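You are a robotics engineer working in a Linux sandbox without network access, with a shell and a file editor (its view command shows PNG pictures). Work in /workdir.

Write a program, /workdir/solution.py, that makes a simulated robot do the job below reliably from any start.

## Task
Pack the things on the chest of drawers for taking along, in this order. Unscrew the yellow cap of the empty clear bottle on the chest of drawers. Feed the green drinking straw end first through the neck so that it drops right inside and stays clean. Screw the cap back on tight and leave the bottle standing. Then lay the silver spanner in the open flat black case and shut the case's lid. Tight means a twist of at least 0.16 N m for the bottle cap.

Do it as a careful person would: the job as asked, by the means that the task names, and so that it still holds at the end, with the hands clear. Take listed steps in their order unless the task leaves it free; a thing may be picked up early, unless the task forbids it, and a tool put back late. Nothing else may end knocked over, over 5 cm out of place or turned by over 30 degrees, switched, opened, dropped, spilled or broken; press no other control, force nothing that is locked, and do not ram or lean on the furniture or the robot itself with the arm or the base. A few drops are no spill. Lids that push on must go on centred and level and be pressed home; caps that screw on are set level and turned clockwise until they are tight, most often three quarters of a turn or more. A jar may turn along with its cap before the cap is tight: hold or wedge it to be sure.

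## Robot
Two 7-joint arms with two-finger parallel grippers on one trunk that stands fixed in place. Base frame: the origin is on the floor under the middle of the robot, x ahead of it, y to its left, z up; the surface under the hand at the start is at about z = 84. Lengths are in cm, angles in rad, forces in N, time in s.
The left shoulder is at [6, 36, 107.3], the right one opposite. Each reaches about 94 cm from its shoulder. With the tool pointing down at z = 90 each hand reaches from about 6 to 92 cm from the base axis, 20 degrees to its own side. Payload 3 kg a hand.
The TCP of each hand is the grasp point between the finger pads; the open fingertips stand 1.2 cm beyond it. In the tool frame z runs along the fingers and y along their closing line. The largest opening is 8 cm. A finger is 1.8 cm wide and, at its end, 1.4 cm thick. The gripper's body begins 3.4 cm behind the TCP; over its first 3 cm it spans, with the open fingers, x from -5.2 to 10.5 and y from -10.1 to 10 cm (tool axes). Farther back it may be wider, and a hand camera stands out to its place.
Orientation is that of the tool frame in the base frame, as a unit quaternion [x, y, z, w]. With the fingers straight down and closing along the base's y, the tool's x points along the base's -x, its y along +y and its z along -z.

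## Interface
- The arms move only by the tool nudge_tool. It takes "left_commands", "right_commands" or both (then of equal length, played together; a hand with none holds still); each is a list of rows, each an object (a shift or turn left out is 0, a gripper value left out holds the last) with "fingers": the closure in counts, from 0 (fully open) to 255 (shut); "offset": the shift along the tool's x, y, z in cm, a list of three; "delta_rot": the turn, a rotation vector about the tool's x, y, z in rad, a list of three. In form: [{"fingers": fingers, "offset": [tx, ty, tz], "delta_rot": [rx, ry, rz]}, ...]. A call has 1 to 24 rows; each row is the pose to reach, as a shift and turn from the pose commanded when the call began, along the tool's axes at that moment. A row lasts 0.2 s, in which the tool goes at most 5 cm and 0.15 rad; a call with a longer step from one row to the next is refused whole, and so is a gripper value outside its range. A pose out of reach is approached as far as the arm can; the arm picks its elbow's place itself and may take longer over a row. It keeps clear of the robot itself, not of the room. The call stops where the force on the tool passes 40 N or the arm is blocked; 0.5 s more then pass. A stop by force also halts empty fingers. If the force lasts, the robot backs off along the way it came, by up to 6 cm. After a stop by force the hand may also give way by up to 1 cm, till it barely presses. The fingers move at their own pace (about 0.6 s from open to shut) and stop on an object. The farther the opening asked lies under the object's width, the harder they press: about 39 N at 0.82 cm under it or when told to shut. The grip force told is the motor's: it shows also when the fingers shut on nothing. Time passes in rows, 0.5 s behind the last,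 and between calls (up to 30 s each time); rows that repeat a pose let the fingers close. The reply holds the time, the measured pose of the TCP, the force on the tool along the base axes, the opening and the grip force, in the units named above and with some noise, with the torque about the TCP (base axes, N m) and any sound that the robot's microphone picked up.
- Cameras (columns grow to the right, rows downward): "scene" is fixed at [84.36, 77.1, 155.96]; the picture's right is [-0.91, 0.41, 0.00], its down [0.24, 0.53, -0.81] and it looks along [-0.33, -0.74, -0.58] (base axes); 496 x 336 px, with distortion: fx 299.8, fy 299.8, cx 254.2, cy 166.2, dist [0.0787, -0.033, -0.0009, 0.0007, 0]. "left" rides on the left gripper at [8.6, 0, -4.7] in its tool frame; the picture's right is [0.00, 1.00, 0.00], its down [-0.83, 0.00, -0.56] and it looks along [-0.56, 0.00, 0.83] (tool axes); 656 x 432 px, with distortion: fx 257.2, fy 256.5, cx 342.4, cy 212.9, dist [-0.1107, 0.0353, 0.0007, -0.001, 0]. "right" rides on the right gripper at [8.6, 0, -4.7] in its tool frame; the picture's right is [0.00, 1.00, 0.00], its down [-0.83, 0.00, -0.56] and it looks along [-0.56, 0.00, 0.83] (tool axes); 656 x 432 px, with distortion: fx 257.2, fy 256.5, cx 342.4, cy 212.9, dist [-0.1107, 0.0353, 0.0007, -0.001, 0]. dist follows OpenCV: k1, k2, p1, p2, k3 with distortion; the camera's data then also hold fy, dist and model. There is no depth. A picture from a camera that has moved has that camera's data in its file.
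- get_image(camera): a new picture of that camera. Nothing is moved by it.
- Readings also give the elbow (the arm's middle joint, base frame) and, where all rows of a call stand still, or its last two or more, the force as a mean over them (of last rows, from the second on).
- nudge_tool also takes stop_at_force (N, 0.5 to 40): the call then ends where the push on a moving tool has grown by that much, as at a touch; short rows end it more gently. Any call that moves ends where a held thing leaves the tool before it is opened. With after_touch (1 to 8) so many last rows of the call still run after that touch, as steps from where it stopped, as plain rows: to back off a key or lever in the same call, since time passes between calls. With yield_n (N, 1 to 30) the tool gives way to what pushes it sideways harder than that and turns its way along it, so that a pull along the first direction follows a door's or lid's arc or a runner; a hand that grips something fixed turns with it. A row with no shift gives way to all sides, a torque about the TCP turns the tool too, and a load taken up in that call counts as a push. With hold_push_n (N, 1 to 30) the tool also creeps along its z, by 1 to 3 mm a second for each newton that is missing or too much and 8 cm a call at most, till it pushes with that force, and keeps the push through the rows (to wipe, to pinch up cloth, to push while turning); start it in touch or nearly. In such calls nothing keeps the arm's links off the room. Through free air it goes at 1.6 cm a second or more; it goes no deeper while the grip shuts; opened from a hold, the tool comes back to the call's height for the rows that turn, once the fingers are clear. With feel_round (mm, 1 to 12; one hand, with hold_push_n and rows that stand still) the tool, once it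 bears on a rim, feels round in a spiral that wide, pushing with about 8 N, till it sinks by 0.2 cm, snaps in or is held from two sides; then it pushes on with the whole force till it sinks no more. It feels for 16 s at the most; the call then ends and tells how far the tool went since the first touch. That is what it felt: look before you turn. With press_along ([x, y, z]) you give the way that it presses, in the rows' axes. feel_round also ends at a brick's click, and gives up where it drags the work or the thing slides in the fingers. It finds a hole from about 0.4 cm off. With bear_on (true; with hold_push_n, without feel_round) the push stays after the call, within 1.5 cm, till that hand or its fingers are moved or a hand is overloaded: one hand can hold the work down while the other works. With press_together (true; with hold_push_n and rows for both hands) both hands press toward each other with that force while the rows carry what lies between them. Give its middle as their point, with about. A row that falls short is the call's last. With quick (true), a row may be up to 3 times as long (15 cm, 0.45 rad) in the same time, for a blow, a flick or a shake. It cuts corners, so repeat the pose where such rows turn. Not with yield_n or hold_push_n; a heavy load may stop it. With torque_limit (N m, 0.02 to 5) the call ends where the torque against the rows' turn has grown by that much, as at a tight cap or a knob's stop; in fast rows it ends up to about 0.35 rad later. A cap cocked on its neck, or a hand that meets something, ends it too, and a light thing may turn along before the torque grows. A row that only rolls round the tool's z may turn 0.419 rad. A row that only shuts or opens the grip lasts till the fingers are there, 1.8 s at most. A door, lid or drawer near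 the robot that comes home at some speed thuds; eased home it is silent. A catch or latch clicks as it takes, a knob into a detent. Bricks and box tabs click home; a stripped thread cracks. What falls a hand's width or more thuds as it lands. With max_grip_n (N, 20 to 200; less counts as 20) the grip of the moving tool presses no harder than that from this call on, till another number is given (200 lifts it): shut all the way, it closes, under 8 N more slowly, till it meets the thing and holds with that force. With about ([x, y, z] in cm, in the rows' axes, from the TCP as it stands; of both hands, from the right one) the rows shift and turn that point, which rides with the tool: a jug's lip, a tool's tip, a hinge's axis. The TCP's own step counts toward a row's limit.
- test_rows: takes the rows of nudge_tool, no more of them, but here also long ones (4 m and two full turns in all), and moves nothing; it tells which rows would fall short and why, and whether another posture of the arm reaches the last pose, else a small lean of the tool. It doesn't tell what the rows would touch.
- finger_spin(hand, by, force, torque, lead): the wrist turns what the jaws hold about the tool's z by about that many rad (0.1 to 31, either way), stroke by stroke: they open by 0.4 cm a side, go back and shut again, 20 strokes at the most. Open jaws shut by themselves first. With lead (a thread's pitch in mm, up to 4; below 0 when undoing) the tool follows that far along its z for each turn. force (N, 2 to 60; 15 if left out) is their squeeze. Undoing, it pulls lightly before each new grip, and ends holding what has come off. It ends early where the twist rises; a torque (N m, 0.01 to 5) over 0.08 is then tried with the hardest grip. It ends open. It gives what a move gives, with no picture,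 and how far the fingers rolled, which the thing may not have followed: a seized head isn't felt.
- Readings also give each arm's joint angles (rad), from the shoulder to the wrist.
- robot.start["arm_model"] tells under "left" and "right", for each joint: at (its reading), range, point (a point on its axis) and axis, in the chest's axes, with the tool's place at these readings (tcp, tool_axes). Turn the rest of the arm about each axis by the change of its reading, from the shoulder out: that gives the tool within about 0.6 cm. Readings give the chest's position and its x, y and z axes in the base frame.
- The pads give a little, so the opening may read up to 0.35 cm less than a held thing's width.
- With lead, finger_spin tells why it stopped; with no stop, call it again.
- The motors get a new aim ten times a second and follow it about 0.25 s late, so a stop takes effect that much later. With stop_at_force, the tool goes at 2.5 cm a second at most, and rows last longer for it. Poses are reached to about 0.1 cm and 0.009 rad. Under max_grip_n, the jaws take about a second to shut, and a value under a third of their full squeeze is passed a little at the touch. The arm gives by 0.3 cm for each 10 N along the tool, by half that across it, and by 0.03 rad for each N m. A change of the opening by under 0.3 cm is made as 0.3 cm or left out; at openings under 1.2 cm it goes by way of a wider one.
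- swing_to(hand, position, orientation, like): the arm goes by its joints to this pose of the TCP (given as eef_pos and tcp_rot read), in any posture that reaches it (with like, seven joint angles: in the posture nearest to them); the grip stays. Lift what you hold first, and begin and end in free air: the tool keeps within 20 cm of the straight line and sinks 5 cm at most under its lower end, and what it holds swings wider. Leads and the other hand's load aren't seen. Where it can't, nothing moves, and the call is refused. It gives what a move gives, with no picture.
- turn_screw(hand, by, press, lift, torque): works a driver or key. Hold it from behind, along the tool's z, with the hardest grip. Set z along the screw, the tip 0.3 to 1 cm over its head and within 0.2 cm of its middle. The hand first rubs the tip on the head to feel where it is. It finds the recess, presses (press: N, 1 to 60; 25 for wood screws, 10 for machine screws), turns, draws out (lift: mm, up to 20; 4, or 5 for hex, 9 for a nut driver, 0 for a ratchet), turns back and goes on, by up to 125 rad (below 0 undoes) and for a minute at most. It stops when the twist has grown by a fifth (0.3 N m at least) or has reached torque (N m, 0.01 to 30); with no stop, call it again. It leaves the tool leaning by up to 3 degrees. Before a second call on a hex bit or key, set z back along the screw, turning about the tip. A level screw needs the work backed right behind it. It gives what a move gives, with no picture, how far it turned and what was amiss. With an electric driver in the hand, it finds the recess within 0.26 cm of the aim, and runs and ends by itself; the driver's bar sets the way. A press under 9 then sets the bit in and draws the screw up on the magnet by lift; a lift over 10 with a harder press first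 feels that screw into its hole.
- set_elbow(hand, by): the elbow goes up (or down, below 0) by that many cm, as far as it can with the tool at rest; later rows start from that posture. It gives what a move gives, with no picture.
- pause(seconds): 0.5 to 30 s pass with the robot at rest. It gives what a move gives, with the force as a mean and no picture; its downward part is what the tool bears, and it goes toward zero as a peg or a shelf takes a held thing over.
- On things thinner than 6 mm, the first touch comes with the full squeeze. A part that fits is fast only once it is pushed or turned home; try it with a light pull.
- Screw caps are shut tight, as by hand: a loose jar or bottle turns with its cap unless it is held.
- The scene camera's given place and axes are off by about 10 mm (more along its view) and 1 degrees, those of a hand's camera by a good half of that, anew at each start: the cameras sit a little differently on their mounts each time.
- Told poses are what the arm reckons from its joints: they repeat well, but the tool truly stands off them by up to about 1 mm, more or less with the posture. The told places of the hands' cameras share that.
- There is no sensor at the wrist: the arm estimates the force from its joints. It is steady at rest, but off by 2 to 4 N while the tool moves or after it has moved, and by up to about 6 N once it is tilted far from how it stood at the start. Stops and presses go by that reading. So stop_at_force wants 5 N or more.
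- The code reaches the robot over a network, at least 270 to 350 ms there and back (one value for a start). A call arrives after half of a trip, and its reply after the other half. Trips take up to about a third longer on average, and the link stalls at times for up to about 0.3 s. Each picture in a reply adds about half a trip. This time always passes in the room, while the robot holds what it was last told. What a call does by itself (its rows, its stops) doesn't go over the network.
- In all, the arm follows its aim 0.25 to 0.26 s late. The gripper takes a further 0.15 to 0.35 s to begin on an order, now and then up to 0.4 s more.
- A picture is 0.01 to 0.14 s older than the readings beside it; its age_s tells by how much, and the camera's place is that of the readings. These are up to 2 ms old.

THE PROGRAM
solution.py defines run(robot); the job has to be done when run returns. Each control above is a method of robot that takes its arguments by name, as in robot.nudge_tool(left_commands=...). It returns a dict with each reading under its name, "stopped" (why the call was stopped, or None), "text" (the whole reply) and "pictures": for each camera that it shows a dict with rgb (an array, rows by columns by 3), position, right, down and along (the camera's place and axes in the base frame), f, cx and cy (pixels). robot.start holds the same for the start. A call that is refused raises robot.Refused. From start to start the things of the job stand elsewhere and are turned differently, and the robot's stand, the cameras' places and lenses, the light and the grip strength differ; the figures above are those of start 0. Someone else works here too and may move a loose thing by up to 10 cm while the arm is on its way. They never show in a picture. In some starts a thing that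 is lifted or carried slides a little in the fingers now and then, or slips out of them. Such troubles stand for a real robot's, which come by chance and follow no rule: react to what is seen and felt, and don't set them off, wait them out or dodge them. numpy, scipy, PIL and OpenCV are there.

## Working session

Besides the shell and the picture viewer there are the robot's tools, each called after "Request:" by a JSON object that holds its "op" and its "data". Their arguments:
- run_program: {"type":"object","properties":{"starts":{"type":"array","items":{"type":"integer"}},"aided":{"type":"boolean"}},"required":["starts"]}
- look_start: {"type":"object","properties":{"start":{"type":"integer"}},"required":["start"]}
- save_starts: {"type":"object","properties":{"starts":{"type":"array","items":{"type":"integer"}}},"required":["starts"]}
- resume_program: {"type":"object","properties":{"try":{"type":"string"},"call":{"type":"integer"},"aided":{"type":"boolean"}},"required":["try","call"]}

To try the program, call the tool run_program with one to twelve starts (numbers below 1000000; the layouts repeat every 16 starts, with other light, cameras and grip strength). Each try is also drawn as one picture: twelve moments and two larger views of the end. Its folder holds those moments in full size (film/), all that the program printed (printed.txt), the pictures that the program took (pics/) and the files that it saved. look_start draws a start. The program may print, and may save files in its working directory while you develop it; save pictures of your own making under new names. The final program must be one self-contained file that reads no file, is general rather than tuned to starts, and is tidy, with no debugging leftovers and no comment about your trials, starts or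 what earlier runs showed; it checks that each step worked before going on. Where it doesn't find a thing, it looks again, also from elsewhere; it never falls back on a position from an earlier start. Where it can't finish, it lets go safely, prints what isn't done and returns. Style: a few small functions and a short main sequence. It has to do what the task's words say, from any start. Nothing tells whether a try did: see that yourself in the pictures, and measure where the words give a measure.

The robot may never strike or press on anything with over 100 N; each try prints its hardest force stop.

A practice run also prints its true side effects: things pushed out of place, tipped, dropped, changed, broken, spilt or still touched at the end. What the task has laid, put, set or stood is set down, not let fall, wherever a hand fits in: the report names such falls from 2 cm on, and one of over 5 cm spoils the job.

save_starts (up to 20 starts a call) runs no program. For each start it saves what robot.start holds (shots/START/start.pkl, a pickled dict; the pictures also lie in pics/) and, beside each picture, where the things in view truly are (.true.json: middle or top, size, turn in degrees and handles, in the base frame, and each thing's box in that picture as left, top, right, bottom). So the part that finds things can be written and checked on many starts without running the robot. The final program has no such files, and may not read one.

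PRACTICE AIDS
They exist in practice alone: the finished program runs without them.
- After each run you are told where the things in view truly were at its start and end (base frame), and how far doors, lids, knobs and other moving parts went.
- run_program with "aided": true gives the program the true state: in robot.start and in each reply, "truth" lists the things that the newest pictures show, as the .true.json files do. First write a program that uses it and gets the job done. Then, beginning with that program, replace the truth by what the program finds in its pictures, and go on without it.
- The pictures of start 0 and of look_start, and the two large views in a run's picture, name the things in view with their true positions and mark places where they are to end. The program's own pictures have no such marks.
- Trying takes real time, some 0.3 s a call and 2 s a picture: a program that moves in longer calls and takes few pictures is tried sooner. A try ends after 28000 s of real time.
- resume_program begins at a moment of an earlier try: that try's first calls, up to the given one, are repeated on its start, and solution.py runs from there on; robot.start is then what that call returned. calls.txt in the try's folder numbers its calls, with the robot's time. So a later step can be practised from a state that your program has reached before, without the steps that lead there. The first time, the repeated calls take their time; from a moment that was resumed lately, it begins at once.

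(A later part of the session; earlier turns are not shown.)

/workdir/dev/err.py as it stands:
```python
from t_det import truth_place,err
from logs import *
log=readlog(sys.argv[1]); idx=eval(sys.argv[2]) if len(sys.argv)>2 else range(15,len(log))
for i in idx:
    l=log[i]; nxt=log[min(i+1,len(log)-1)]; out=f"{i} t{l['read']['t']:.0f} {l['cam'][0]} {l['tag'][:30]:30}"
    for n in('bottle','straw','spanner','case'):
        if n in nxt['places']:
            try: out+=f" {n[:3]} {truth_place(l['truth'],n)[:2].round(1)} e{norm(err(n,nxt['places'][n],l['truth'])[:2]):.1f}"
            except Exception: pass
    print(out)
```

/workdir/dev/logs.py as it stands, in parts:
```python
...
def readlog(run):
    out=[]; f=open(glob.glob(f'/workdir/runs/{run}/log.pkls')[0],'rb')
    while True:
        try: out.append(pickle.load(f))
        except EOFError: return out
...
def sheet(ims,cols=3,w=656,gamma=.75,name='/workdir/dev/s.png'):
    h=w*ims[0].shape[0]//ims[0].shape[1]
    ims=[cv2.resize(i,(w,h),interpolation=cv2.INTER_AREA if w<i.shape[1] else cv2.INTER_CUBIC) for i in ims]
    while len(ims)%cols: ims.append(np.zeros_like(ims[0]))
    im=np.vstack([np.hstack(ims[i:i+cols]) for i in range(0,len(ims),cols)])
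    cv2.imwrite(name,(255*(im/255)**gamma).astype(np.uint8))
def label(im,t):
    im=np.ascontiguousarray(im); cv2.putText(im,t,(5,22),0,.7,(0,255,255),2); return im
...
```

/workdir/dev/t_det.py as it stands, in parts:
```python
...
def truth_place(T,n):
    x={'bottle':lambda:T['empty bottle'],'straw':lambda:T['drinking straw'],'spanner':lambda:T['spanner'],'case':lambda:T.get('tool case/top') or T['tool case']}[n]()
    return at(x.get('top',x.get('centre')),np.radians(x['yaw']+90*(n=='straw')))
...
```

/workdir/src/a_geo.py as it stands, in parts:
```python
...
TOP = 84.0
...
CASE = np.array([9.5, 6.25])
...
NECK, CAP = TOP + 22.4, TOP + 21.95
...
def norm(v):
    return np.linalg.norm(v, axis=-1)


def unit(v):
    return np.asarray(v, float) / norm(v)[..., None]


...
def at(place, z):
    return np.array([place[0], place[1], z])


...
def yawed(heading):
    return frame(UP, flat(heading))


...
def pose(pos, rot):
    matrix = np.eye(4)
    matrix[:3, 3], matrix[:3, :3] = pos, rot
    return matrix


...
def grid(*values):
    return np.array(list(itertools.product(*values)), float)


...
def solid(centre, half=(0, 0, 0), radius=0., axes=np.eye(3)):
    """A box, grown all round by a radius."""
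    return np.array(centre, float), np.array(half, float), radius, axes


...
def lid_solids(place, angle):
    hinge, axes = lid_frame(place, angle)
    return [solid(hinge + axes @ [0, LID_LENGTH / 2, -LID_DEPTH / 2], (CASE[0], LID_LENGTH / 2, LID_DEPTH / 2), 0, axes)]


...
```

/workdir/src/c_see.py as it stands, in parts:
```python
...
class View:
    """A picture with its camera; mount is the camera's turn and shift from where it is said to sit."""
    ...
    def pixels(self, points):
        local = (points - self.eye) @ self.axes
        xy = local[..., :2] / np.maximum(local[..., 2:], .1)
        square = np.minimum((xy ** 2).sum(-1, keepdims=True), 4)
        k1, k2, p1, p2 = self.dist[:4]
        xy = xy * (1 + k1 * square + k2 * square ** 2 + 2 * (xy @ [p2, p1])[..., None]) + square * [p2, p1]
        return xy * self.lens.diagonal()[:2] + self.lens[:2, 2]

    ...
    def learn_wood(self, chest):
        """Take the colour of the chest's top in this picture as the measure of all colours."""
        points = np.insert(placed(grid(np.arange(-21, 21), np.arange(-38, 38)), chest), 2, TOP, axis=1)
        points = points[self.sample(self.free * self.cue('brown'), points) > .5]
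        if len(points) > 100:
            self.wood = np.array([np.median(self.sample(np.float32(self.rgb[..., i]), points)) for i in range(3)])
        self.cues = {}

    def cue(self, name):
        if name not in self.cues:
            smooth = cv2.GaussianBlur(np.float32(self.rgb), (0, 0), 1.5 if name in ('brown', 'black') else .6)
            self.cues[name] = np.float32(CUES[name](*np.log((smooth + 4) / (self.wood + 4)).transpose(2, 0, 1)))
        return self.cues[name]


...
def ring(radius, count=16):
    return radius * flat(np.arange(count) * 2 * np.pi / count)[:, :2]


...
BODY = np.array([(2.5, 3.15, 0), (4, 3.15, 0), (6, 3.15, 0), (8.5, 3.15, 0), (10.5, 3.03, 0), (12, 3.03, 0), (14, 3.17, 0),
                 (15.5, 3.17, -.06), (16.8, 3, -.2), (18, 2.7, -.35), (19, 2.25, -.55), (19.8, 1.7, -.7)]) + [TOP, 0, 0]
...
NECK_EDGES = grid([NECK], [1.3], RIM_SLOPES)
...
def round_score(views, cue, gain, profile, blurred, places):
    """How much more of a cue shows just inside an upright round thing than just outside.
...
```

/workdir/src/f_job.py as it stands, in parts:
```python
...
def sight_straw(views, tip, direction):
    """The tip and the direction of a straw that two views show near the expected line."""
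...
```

View /workdir/dev/s.png

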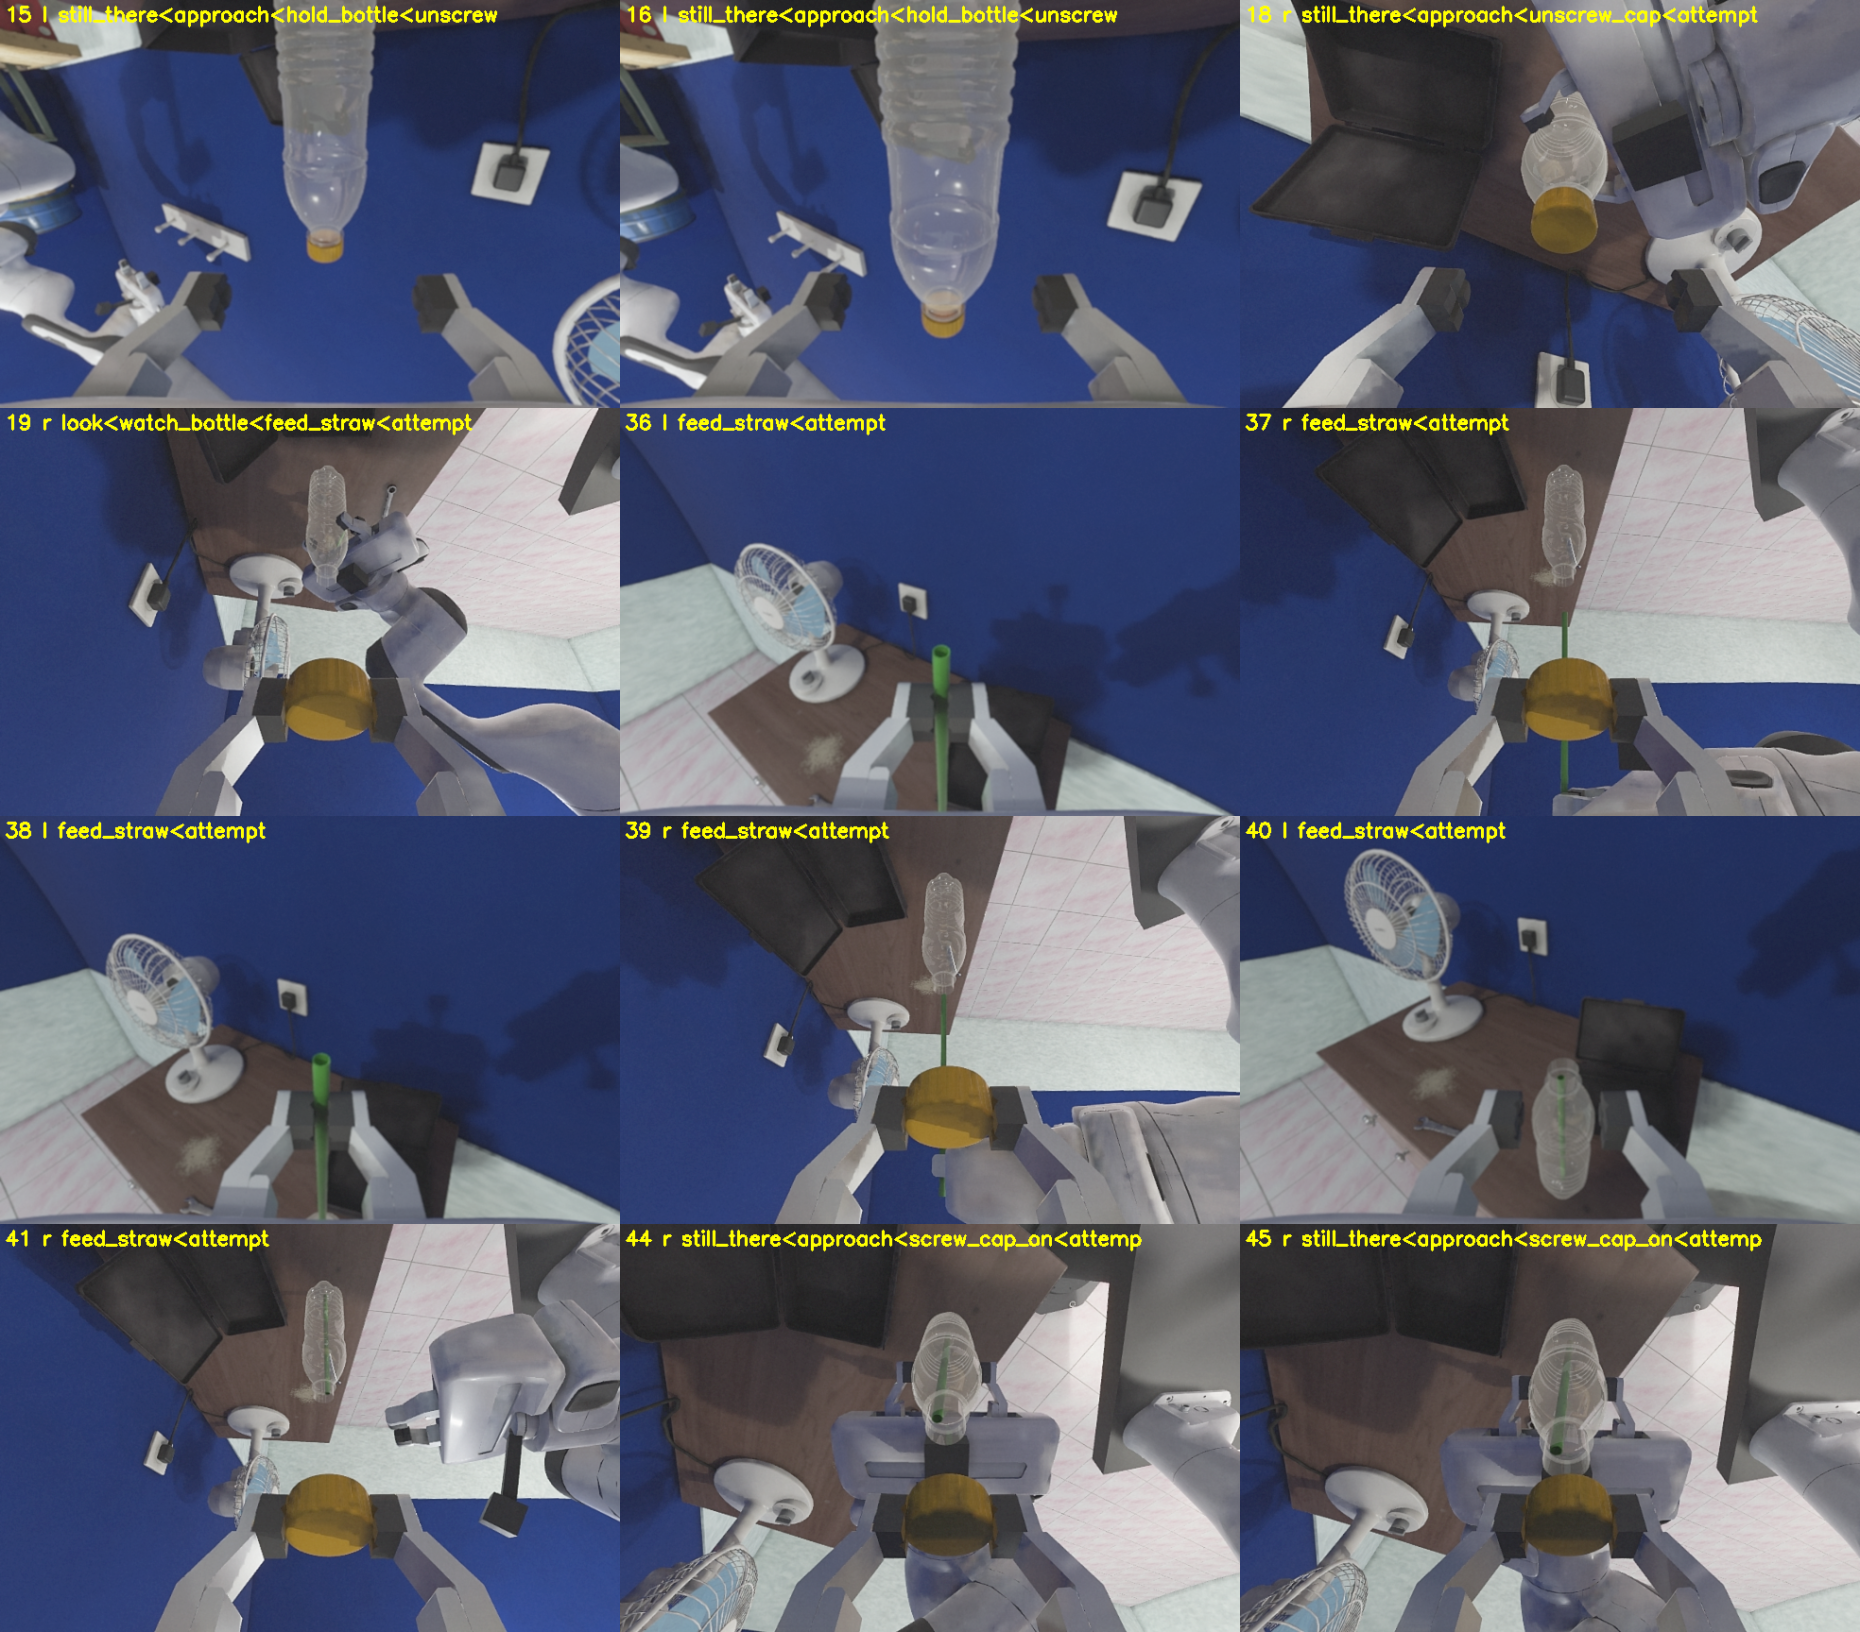

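```bash
cd /workdir/dev; cat > ov.py <<'E'
from t_det import truth_place,err
from logs import *
def getview(log,i):
    mounts={l['cam']:l['mount'] for l in log}; l=log[i]; v=View(l['pic'],mounts[l['cam']],l['balls']); v.learn_wood(log[-1]['places']['chest']); return v
def drawcase(im,v,place,lid,col,k=1):
    for c,h,_,A in [solid(at(place,TOP+1.7),(*CASE,1.7),0,yawed(place[2])),*lid_solids(place,lid)]:
        P=grid((-1,1),(-1,1),(-1,1))
        for a,b in itertools.combinations(P,2):
            if np.abs(a-b).sum()==2: cv2.polylines(im,[np.int32(v.pixels(c+(np.linspace(a,b,8)*h)@A.T)*k*16)],False,col,1,cv2.LINE_AA,4)
def lidangle(l): 
    x=l['truth'].get('tool case lid',{}); return l['lid']
if __name__=='__main__':
    ims=[]
    for run,idx in eval(sys.argv[1]):
        log=readlog(run)
        for i in idx:
            v=getview(log,i); im=np.ascontiguousarray(v.rgb[:,:,::-1]); im=np.uint8(255*(im/255)**.7); cu=np.uint8(np.dstack([v.cue(sys.argv[2])*255]*2+[np.maximum(v.cue(sys.argv[2])*255,(1-v.free)*120)]))
            drawcase(cu,v,truth_place(log[i]['truth'],'case'),log[i]['lid'],(0,255,0)); ims+=[label(im,f'{run[4:]} {i}'),cu]
    sheet(ims,4,480,1)
E
python err.py 016_start8 "range(34,60)" | awk '{print $1,$2,$3,$4,$(NF)}' | tr '\n' ';'; python ov.py "[('016_start0',[48,49,50,53]),('016_start8',[40,41,44,45])]" black
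```

```text
34 t227 r still_there<approach<screw_cap e0.3;35 t302 r still_there<approach<lay_spann e0.3;36 t305 r still_there<approach<lay_spann e0.3;37 t318 r still_there<approach<lay_spann e0.4;38 t320 r still_there<approach<lay_spann e1.7;39 t329 r lay_spanner<attempt e1.7;40 t335 r still_there<approach<lower_lid e0.6;41 t338 r look<search<still_there<approa e0.2;42 t343 r still_there<approach<lower_lid e0.3;43 t345 r still_there<approach<lower_lid e0.2;44 t358 r still_there<approach<latch_lid e2.6;45 t362 r look<search<still_there<approa e2.5;46 t366 r still_there<approach<latch_lid e0.4;47 t368 r look<search<still_there<approa e0.4;48 t372 r still_there<approach<latch_lid e1.8;49 t375 r still_there<approach<latch_lid e2.4;50 t377 r look<search<still_there<approa e2.0;51 t382 r still_there<approach<latch_lid e2.4;52 t384 r still_there<approach<latch_lid e2.4;Traceback (most recent call last):
  File "/workdir/dev/err.py", line 5, in <module>
    l=log[i]; nxt=log[min(i+1,len(log)-1)]; out=f"{i} t{l['read']['t']:.0f} {l['cam'][0]} {l['tag'][:30]:30}"
      ~~~^^^
IndexError: list index out of range
```

View /workdir/dev/s.png

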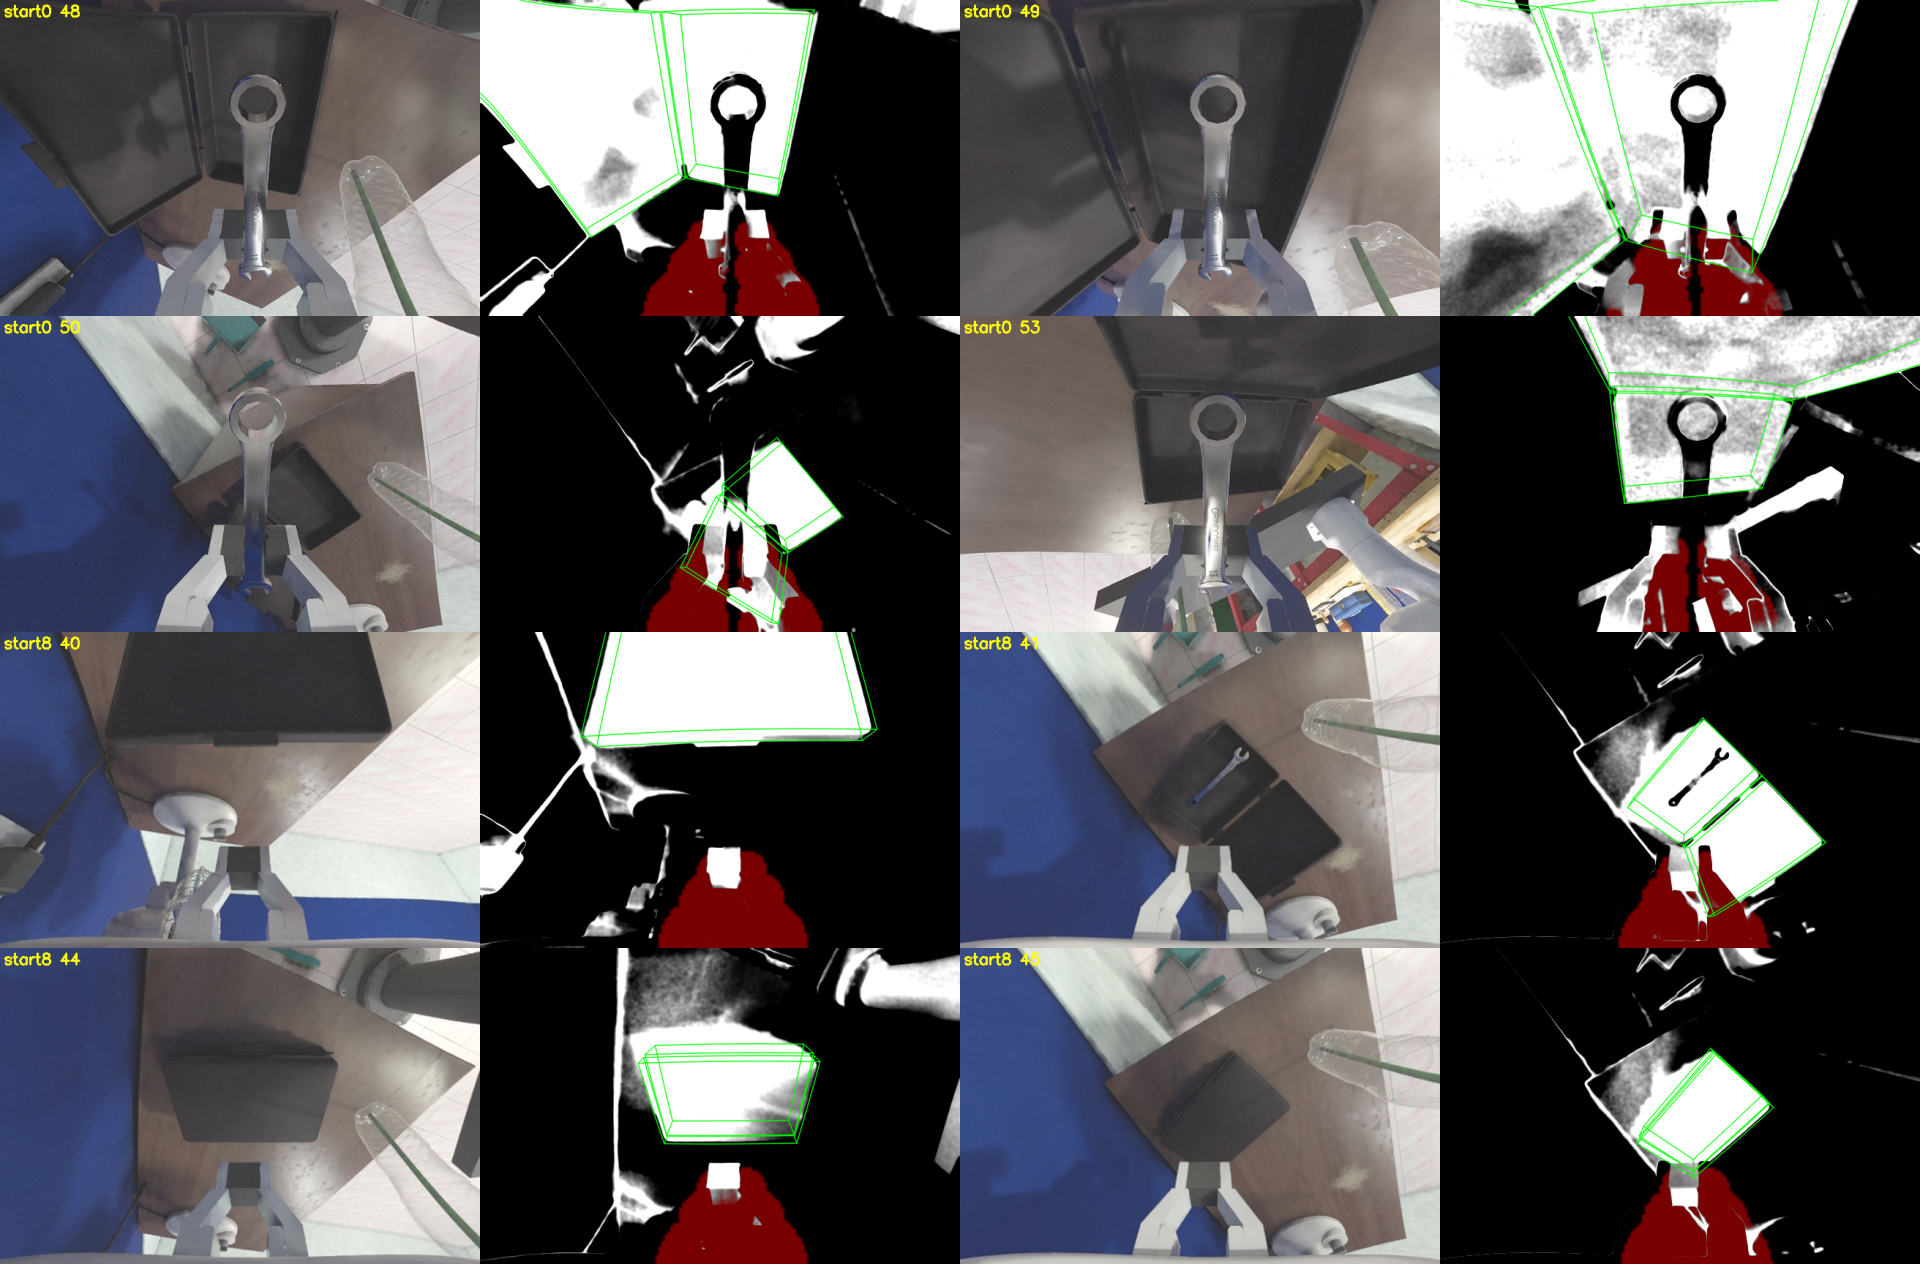

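```bash
cd /workdir/dev; cat > ovb.py <<'E'
from ov import *
ims=[]
for run,idx in eval(sys.argv[1]):
    log=readlog(run)
    for i in idx:
        v=getview(log,i); b=truth_place(log[i]['truth'],'bottle')
        for z,prof in((NECK-1.5,[(NECK,1.3),(NECK-1.5,1.62),(TOP+19,2.25)]),(TOP+1.5,[(TOP,2.3),(TOP+1,2.85),(TOP+2.5,3.15)])):
            c=v.pixels(at(b,z)); h=257*5/norm(at(b,z)-v.eye); k=150/h; M=np.array([[k,0,150-k*c[0]],[0,k,150-k*c[1]]])
            im=cv2.warpAffine(np.uint8(255*(v.rgb[:,:,::-1]/255)**.7),M,(300,300),flags=cv2.INTER_CUBIC)
            for zz,r in prof:
                for p in v.pixels(np.insert(ring(r,14)+b[:2],2,zz,axis=1)): cv2.circle(im,tuple(np.int32(M@[*p,1])),1,(0,0,255),-1)
            ims.append(label(im,f'{run[9:]} {i}'))
sheet(ims,6,300,1)
E
python ovb.py "[('016_start7',[22,26,28,30,5,12]),('016_start0',[19,37,41,45,20,27])]"
```

```text
(no output)
```

View /workdir/dev/s.png

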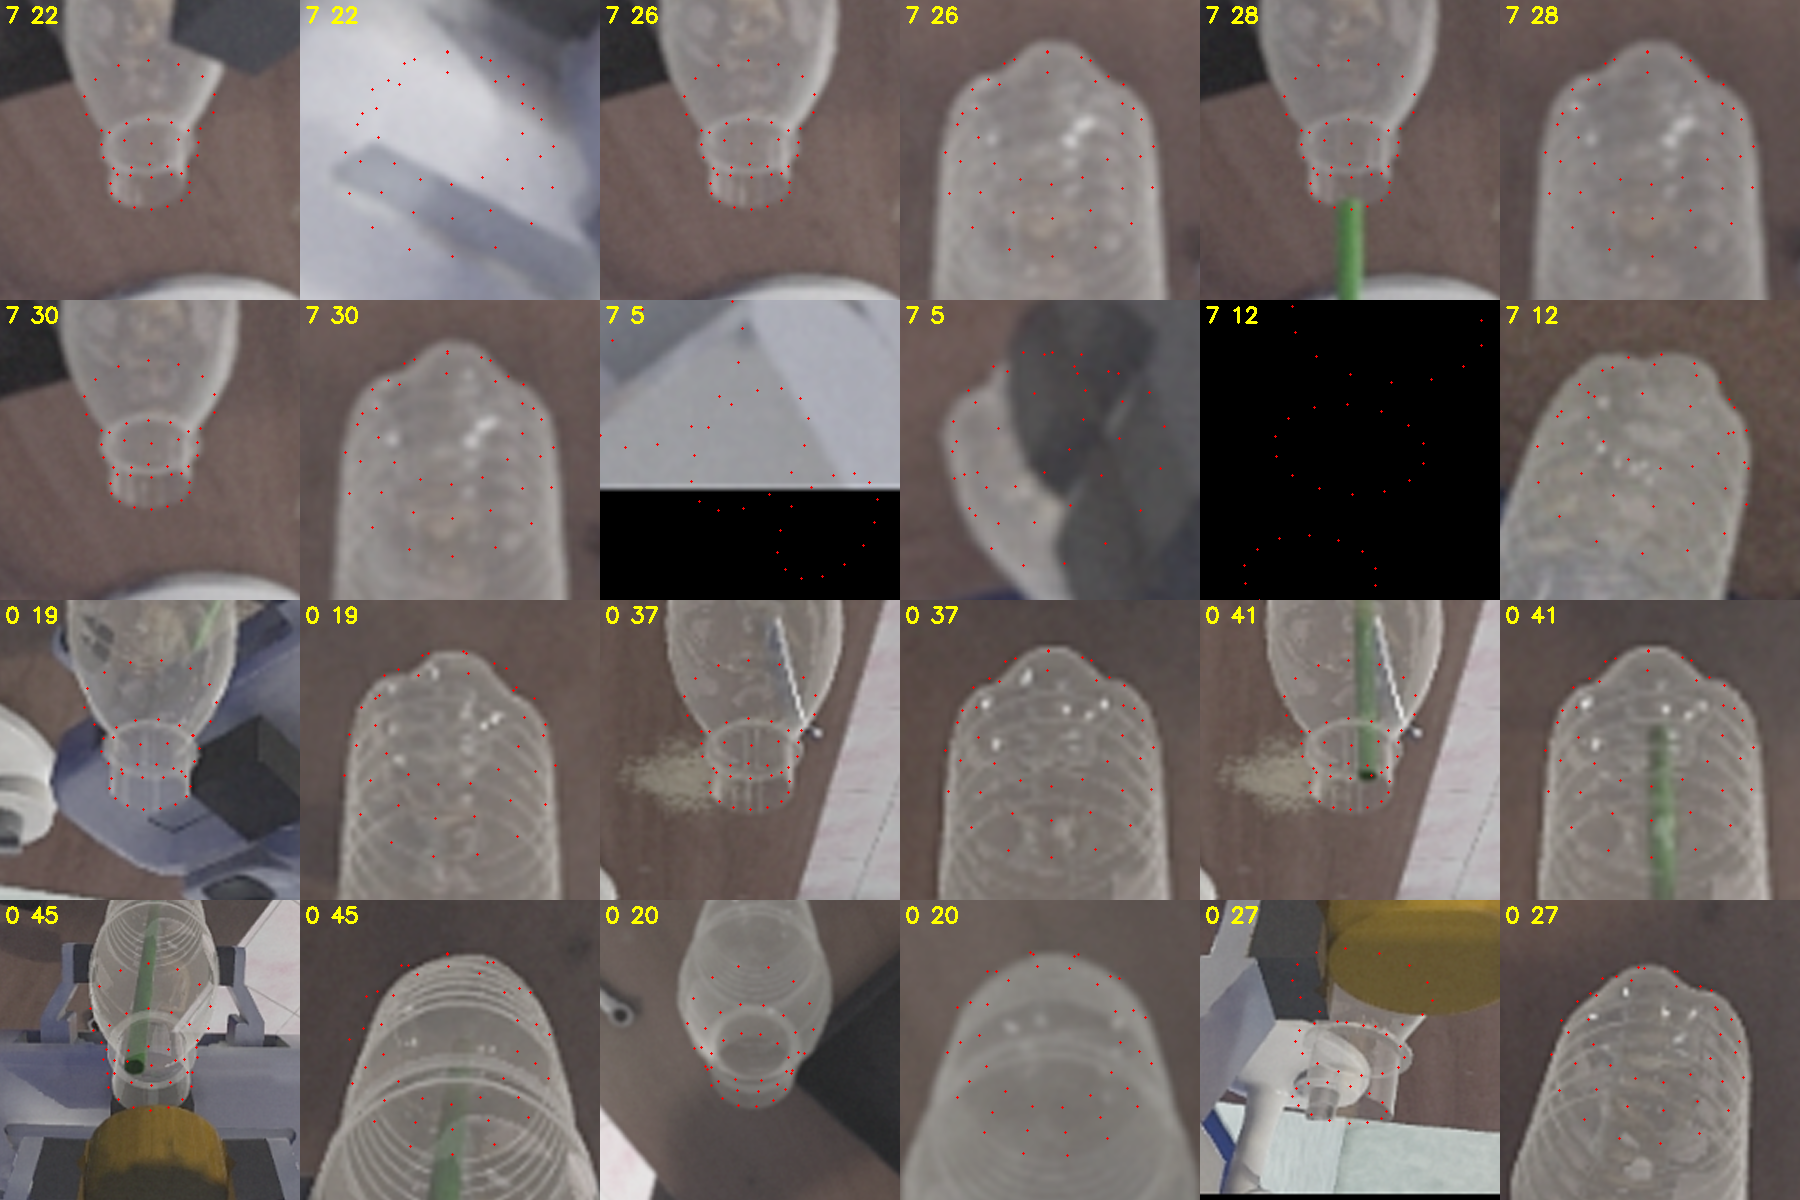

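```bash
cd /workdir/dev; cat > t_sight.py <<'E'
from ov import *
for run in sys.argv[1:]:
    log=readlog(run)
    for i in range(len(log)-1):
        if log[i]['tag'].startswith('feed_straw') and log[i]['cam']=='left' and log[i]['read']['left_width']<.7:
            r=log[i]['read']; M=pose(r['left_eef_pos'],Rot.from_quat(r['left_tcp_rot']).as_matrix()); V=[getview(log,i),getview(log,i+1)]
            sg=np.sign(M[2,0]); T=log[i+1]['truth']; c=np.array(T['drinking straw']['centre']); b=truth_place(T,'bottle')
            try: tip,d=sight_straw(V,(M@[-18.9*sg,0,.9,1])[:3],-sg*M[:3,0])
            except Trouble as e: print(run,i,e); continue
            Mi=np.linalg.inv(M); print(run[4:],i,'tool tip',(Mi@[*tip,1])[:3],'dir',d@M[:3,:3],'centre est',(Mi@[*(tip-10.7*d),1])[:3],'true',(Mi@[*c,1])[:3],'tip-neck',tip[:2]-b[:2])
            v=V[1]; u=unit(at(b-v.eye,0)); S=np.arange(-1.2,1.21,.3); P=at(b,0)+S[:,None]*u
            print('    body',round_score([v],'pale',2.5,BODY,False,P),'neck',round_score([v],'pale',2.5,NECK_EDGES,False,P))
E
python t_sight.py 016_start0 016_start7 016_start8
```

```text
start0 25 tool tip [-17.05   0.     0.88] dir [-1. -0. -0.] centre est [-6.35  0.03  0.9 ] true [-8.12 -0.02  0.98] tip-neck [ 0.23 -0.09]
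    body [0.21 0.2  0.19 0.16 0.16 0.15 0.14 0.14 0.13] neck [0.   0.   0.01 0.01 0.01 0.01 0.01 0.01 0.01]
start0 36 tool tip [-18.42   0.02   0.82] dir [-1.  0. -0.] centre est [-7.72 -0.03  0.84] true [-8.   -0.05  0.97] tip-neck [-0.36 -0.07]
    body [0.35 0.4  0.46 0.54 0.55 0.47 0.38 0.34 0.31] neck [0.26 0.22 0.21 0.19 0.25 0.31 0.2  0.05 0.03]
start0 38 tool tip [-18.38  -0.     0.86] dir [-1. -0.  0.] centre est [-7.68 -0.    0.85] true [-8.   -0.03  0.97] tip-neck [-0.08  0.03]
    body [0.35 0.4  0.46 0.54 0.54 0.47 0.38 0.34 0.31] neck [0.25 0.22 0.2  0.19 0.26 0.3  0.19 0.05 0.02]
start7 25 tool tip [-19.04   0.1    0.38] dir [-1.   -0.   -0.01] centre est [-8.34  0.12  0.44] true [-8. -0.  1.] tip-neck [0.12 0.68]
    body [0.54 0.6  0.62 0.61 0.56 0.5  0.43 0.38 0.33] neck [0.44 0.41 0.38 0.38 0.36 0.27 0.11 0.03 0.02]
start7 27 tool tip [-19.23   0.17   0.26] dir [-1.    0.   -0.01] centre est [-8.53  0.15  0.41] true [-7.95  0.04  0.98] tip-neck [-0.12 -0.61]
    body [0.54 0.6  0.63 0.61 0.57 0.5  0.43 0.38 0.34] neck [0.42 0.39 0.36 0.37 0.36 0.28 0.15 0.05 0.02]
start8 25 tool tip [-18.6   -0.08   0.91] dir [-1.   -0.01  0.  ] centre est [-7.9  -0.03  0.9 ] true [-7.91  0.09  1.01] tip-neck [0.15 0.05]
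    body [0.43 0.5  0.56 0.59 0.57 0.51 0.42 0.36 0.31] neck [0.28 0.25 0.24 0.27 0.28 0.22 0.13 0.07 0.07]
start8 27 tool tip [-18.71  -0.03   0.78] dir [-1.   -0.   -0.01] centre est [-8.01  0.01  0.85] true [-7.92  0.14  0.96] tip-neck [-0.24 -0.1 ]
    body [0.44 0.5  0.57 0.59 0.56 0.5  0.42 0.36 0.32] neck [0.27 0.25 0.24 0.27 0.27 0.22 0.13 0.08 0.08]
```

```bash
cd /workdir/dev; python ov.py "[('016_start7',[25,26]),('016_start8',[25,26])]" green
```

```text
(no output)
```

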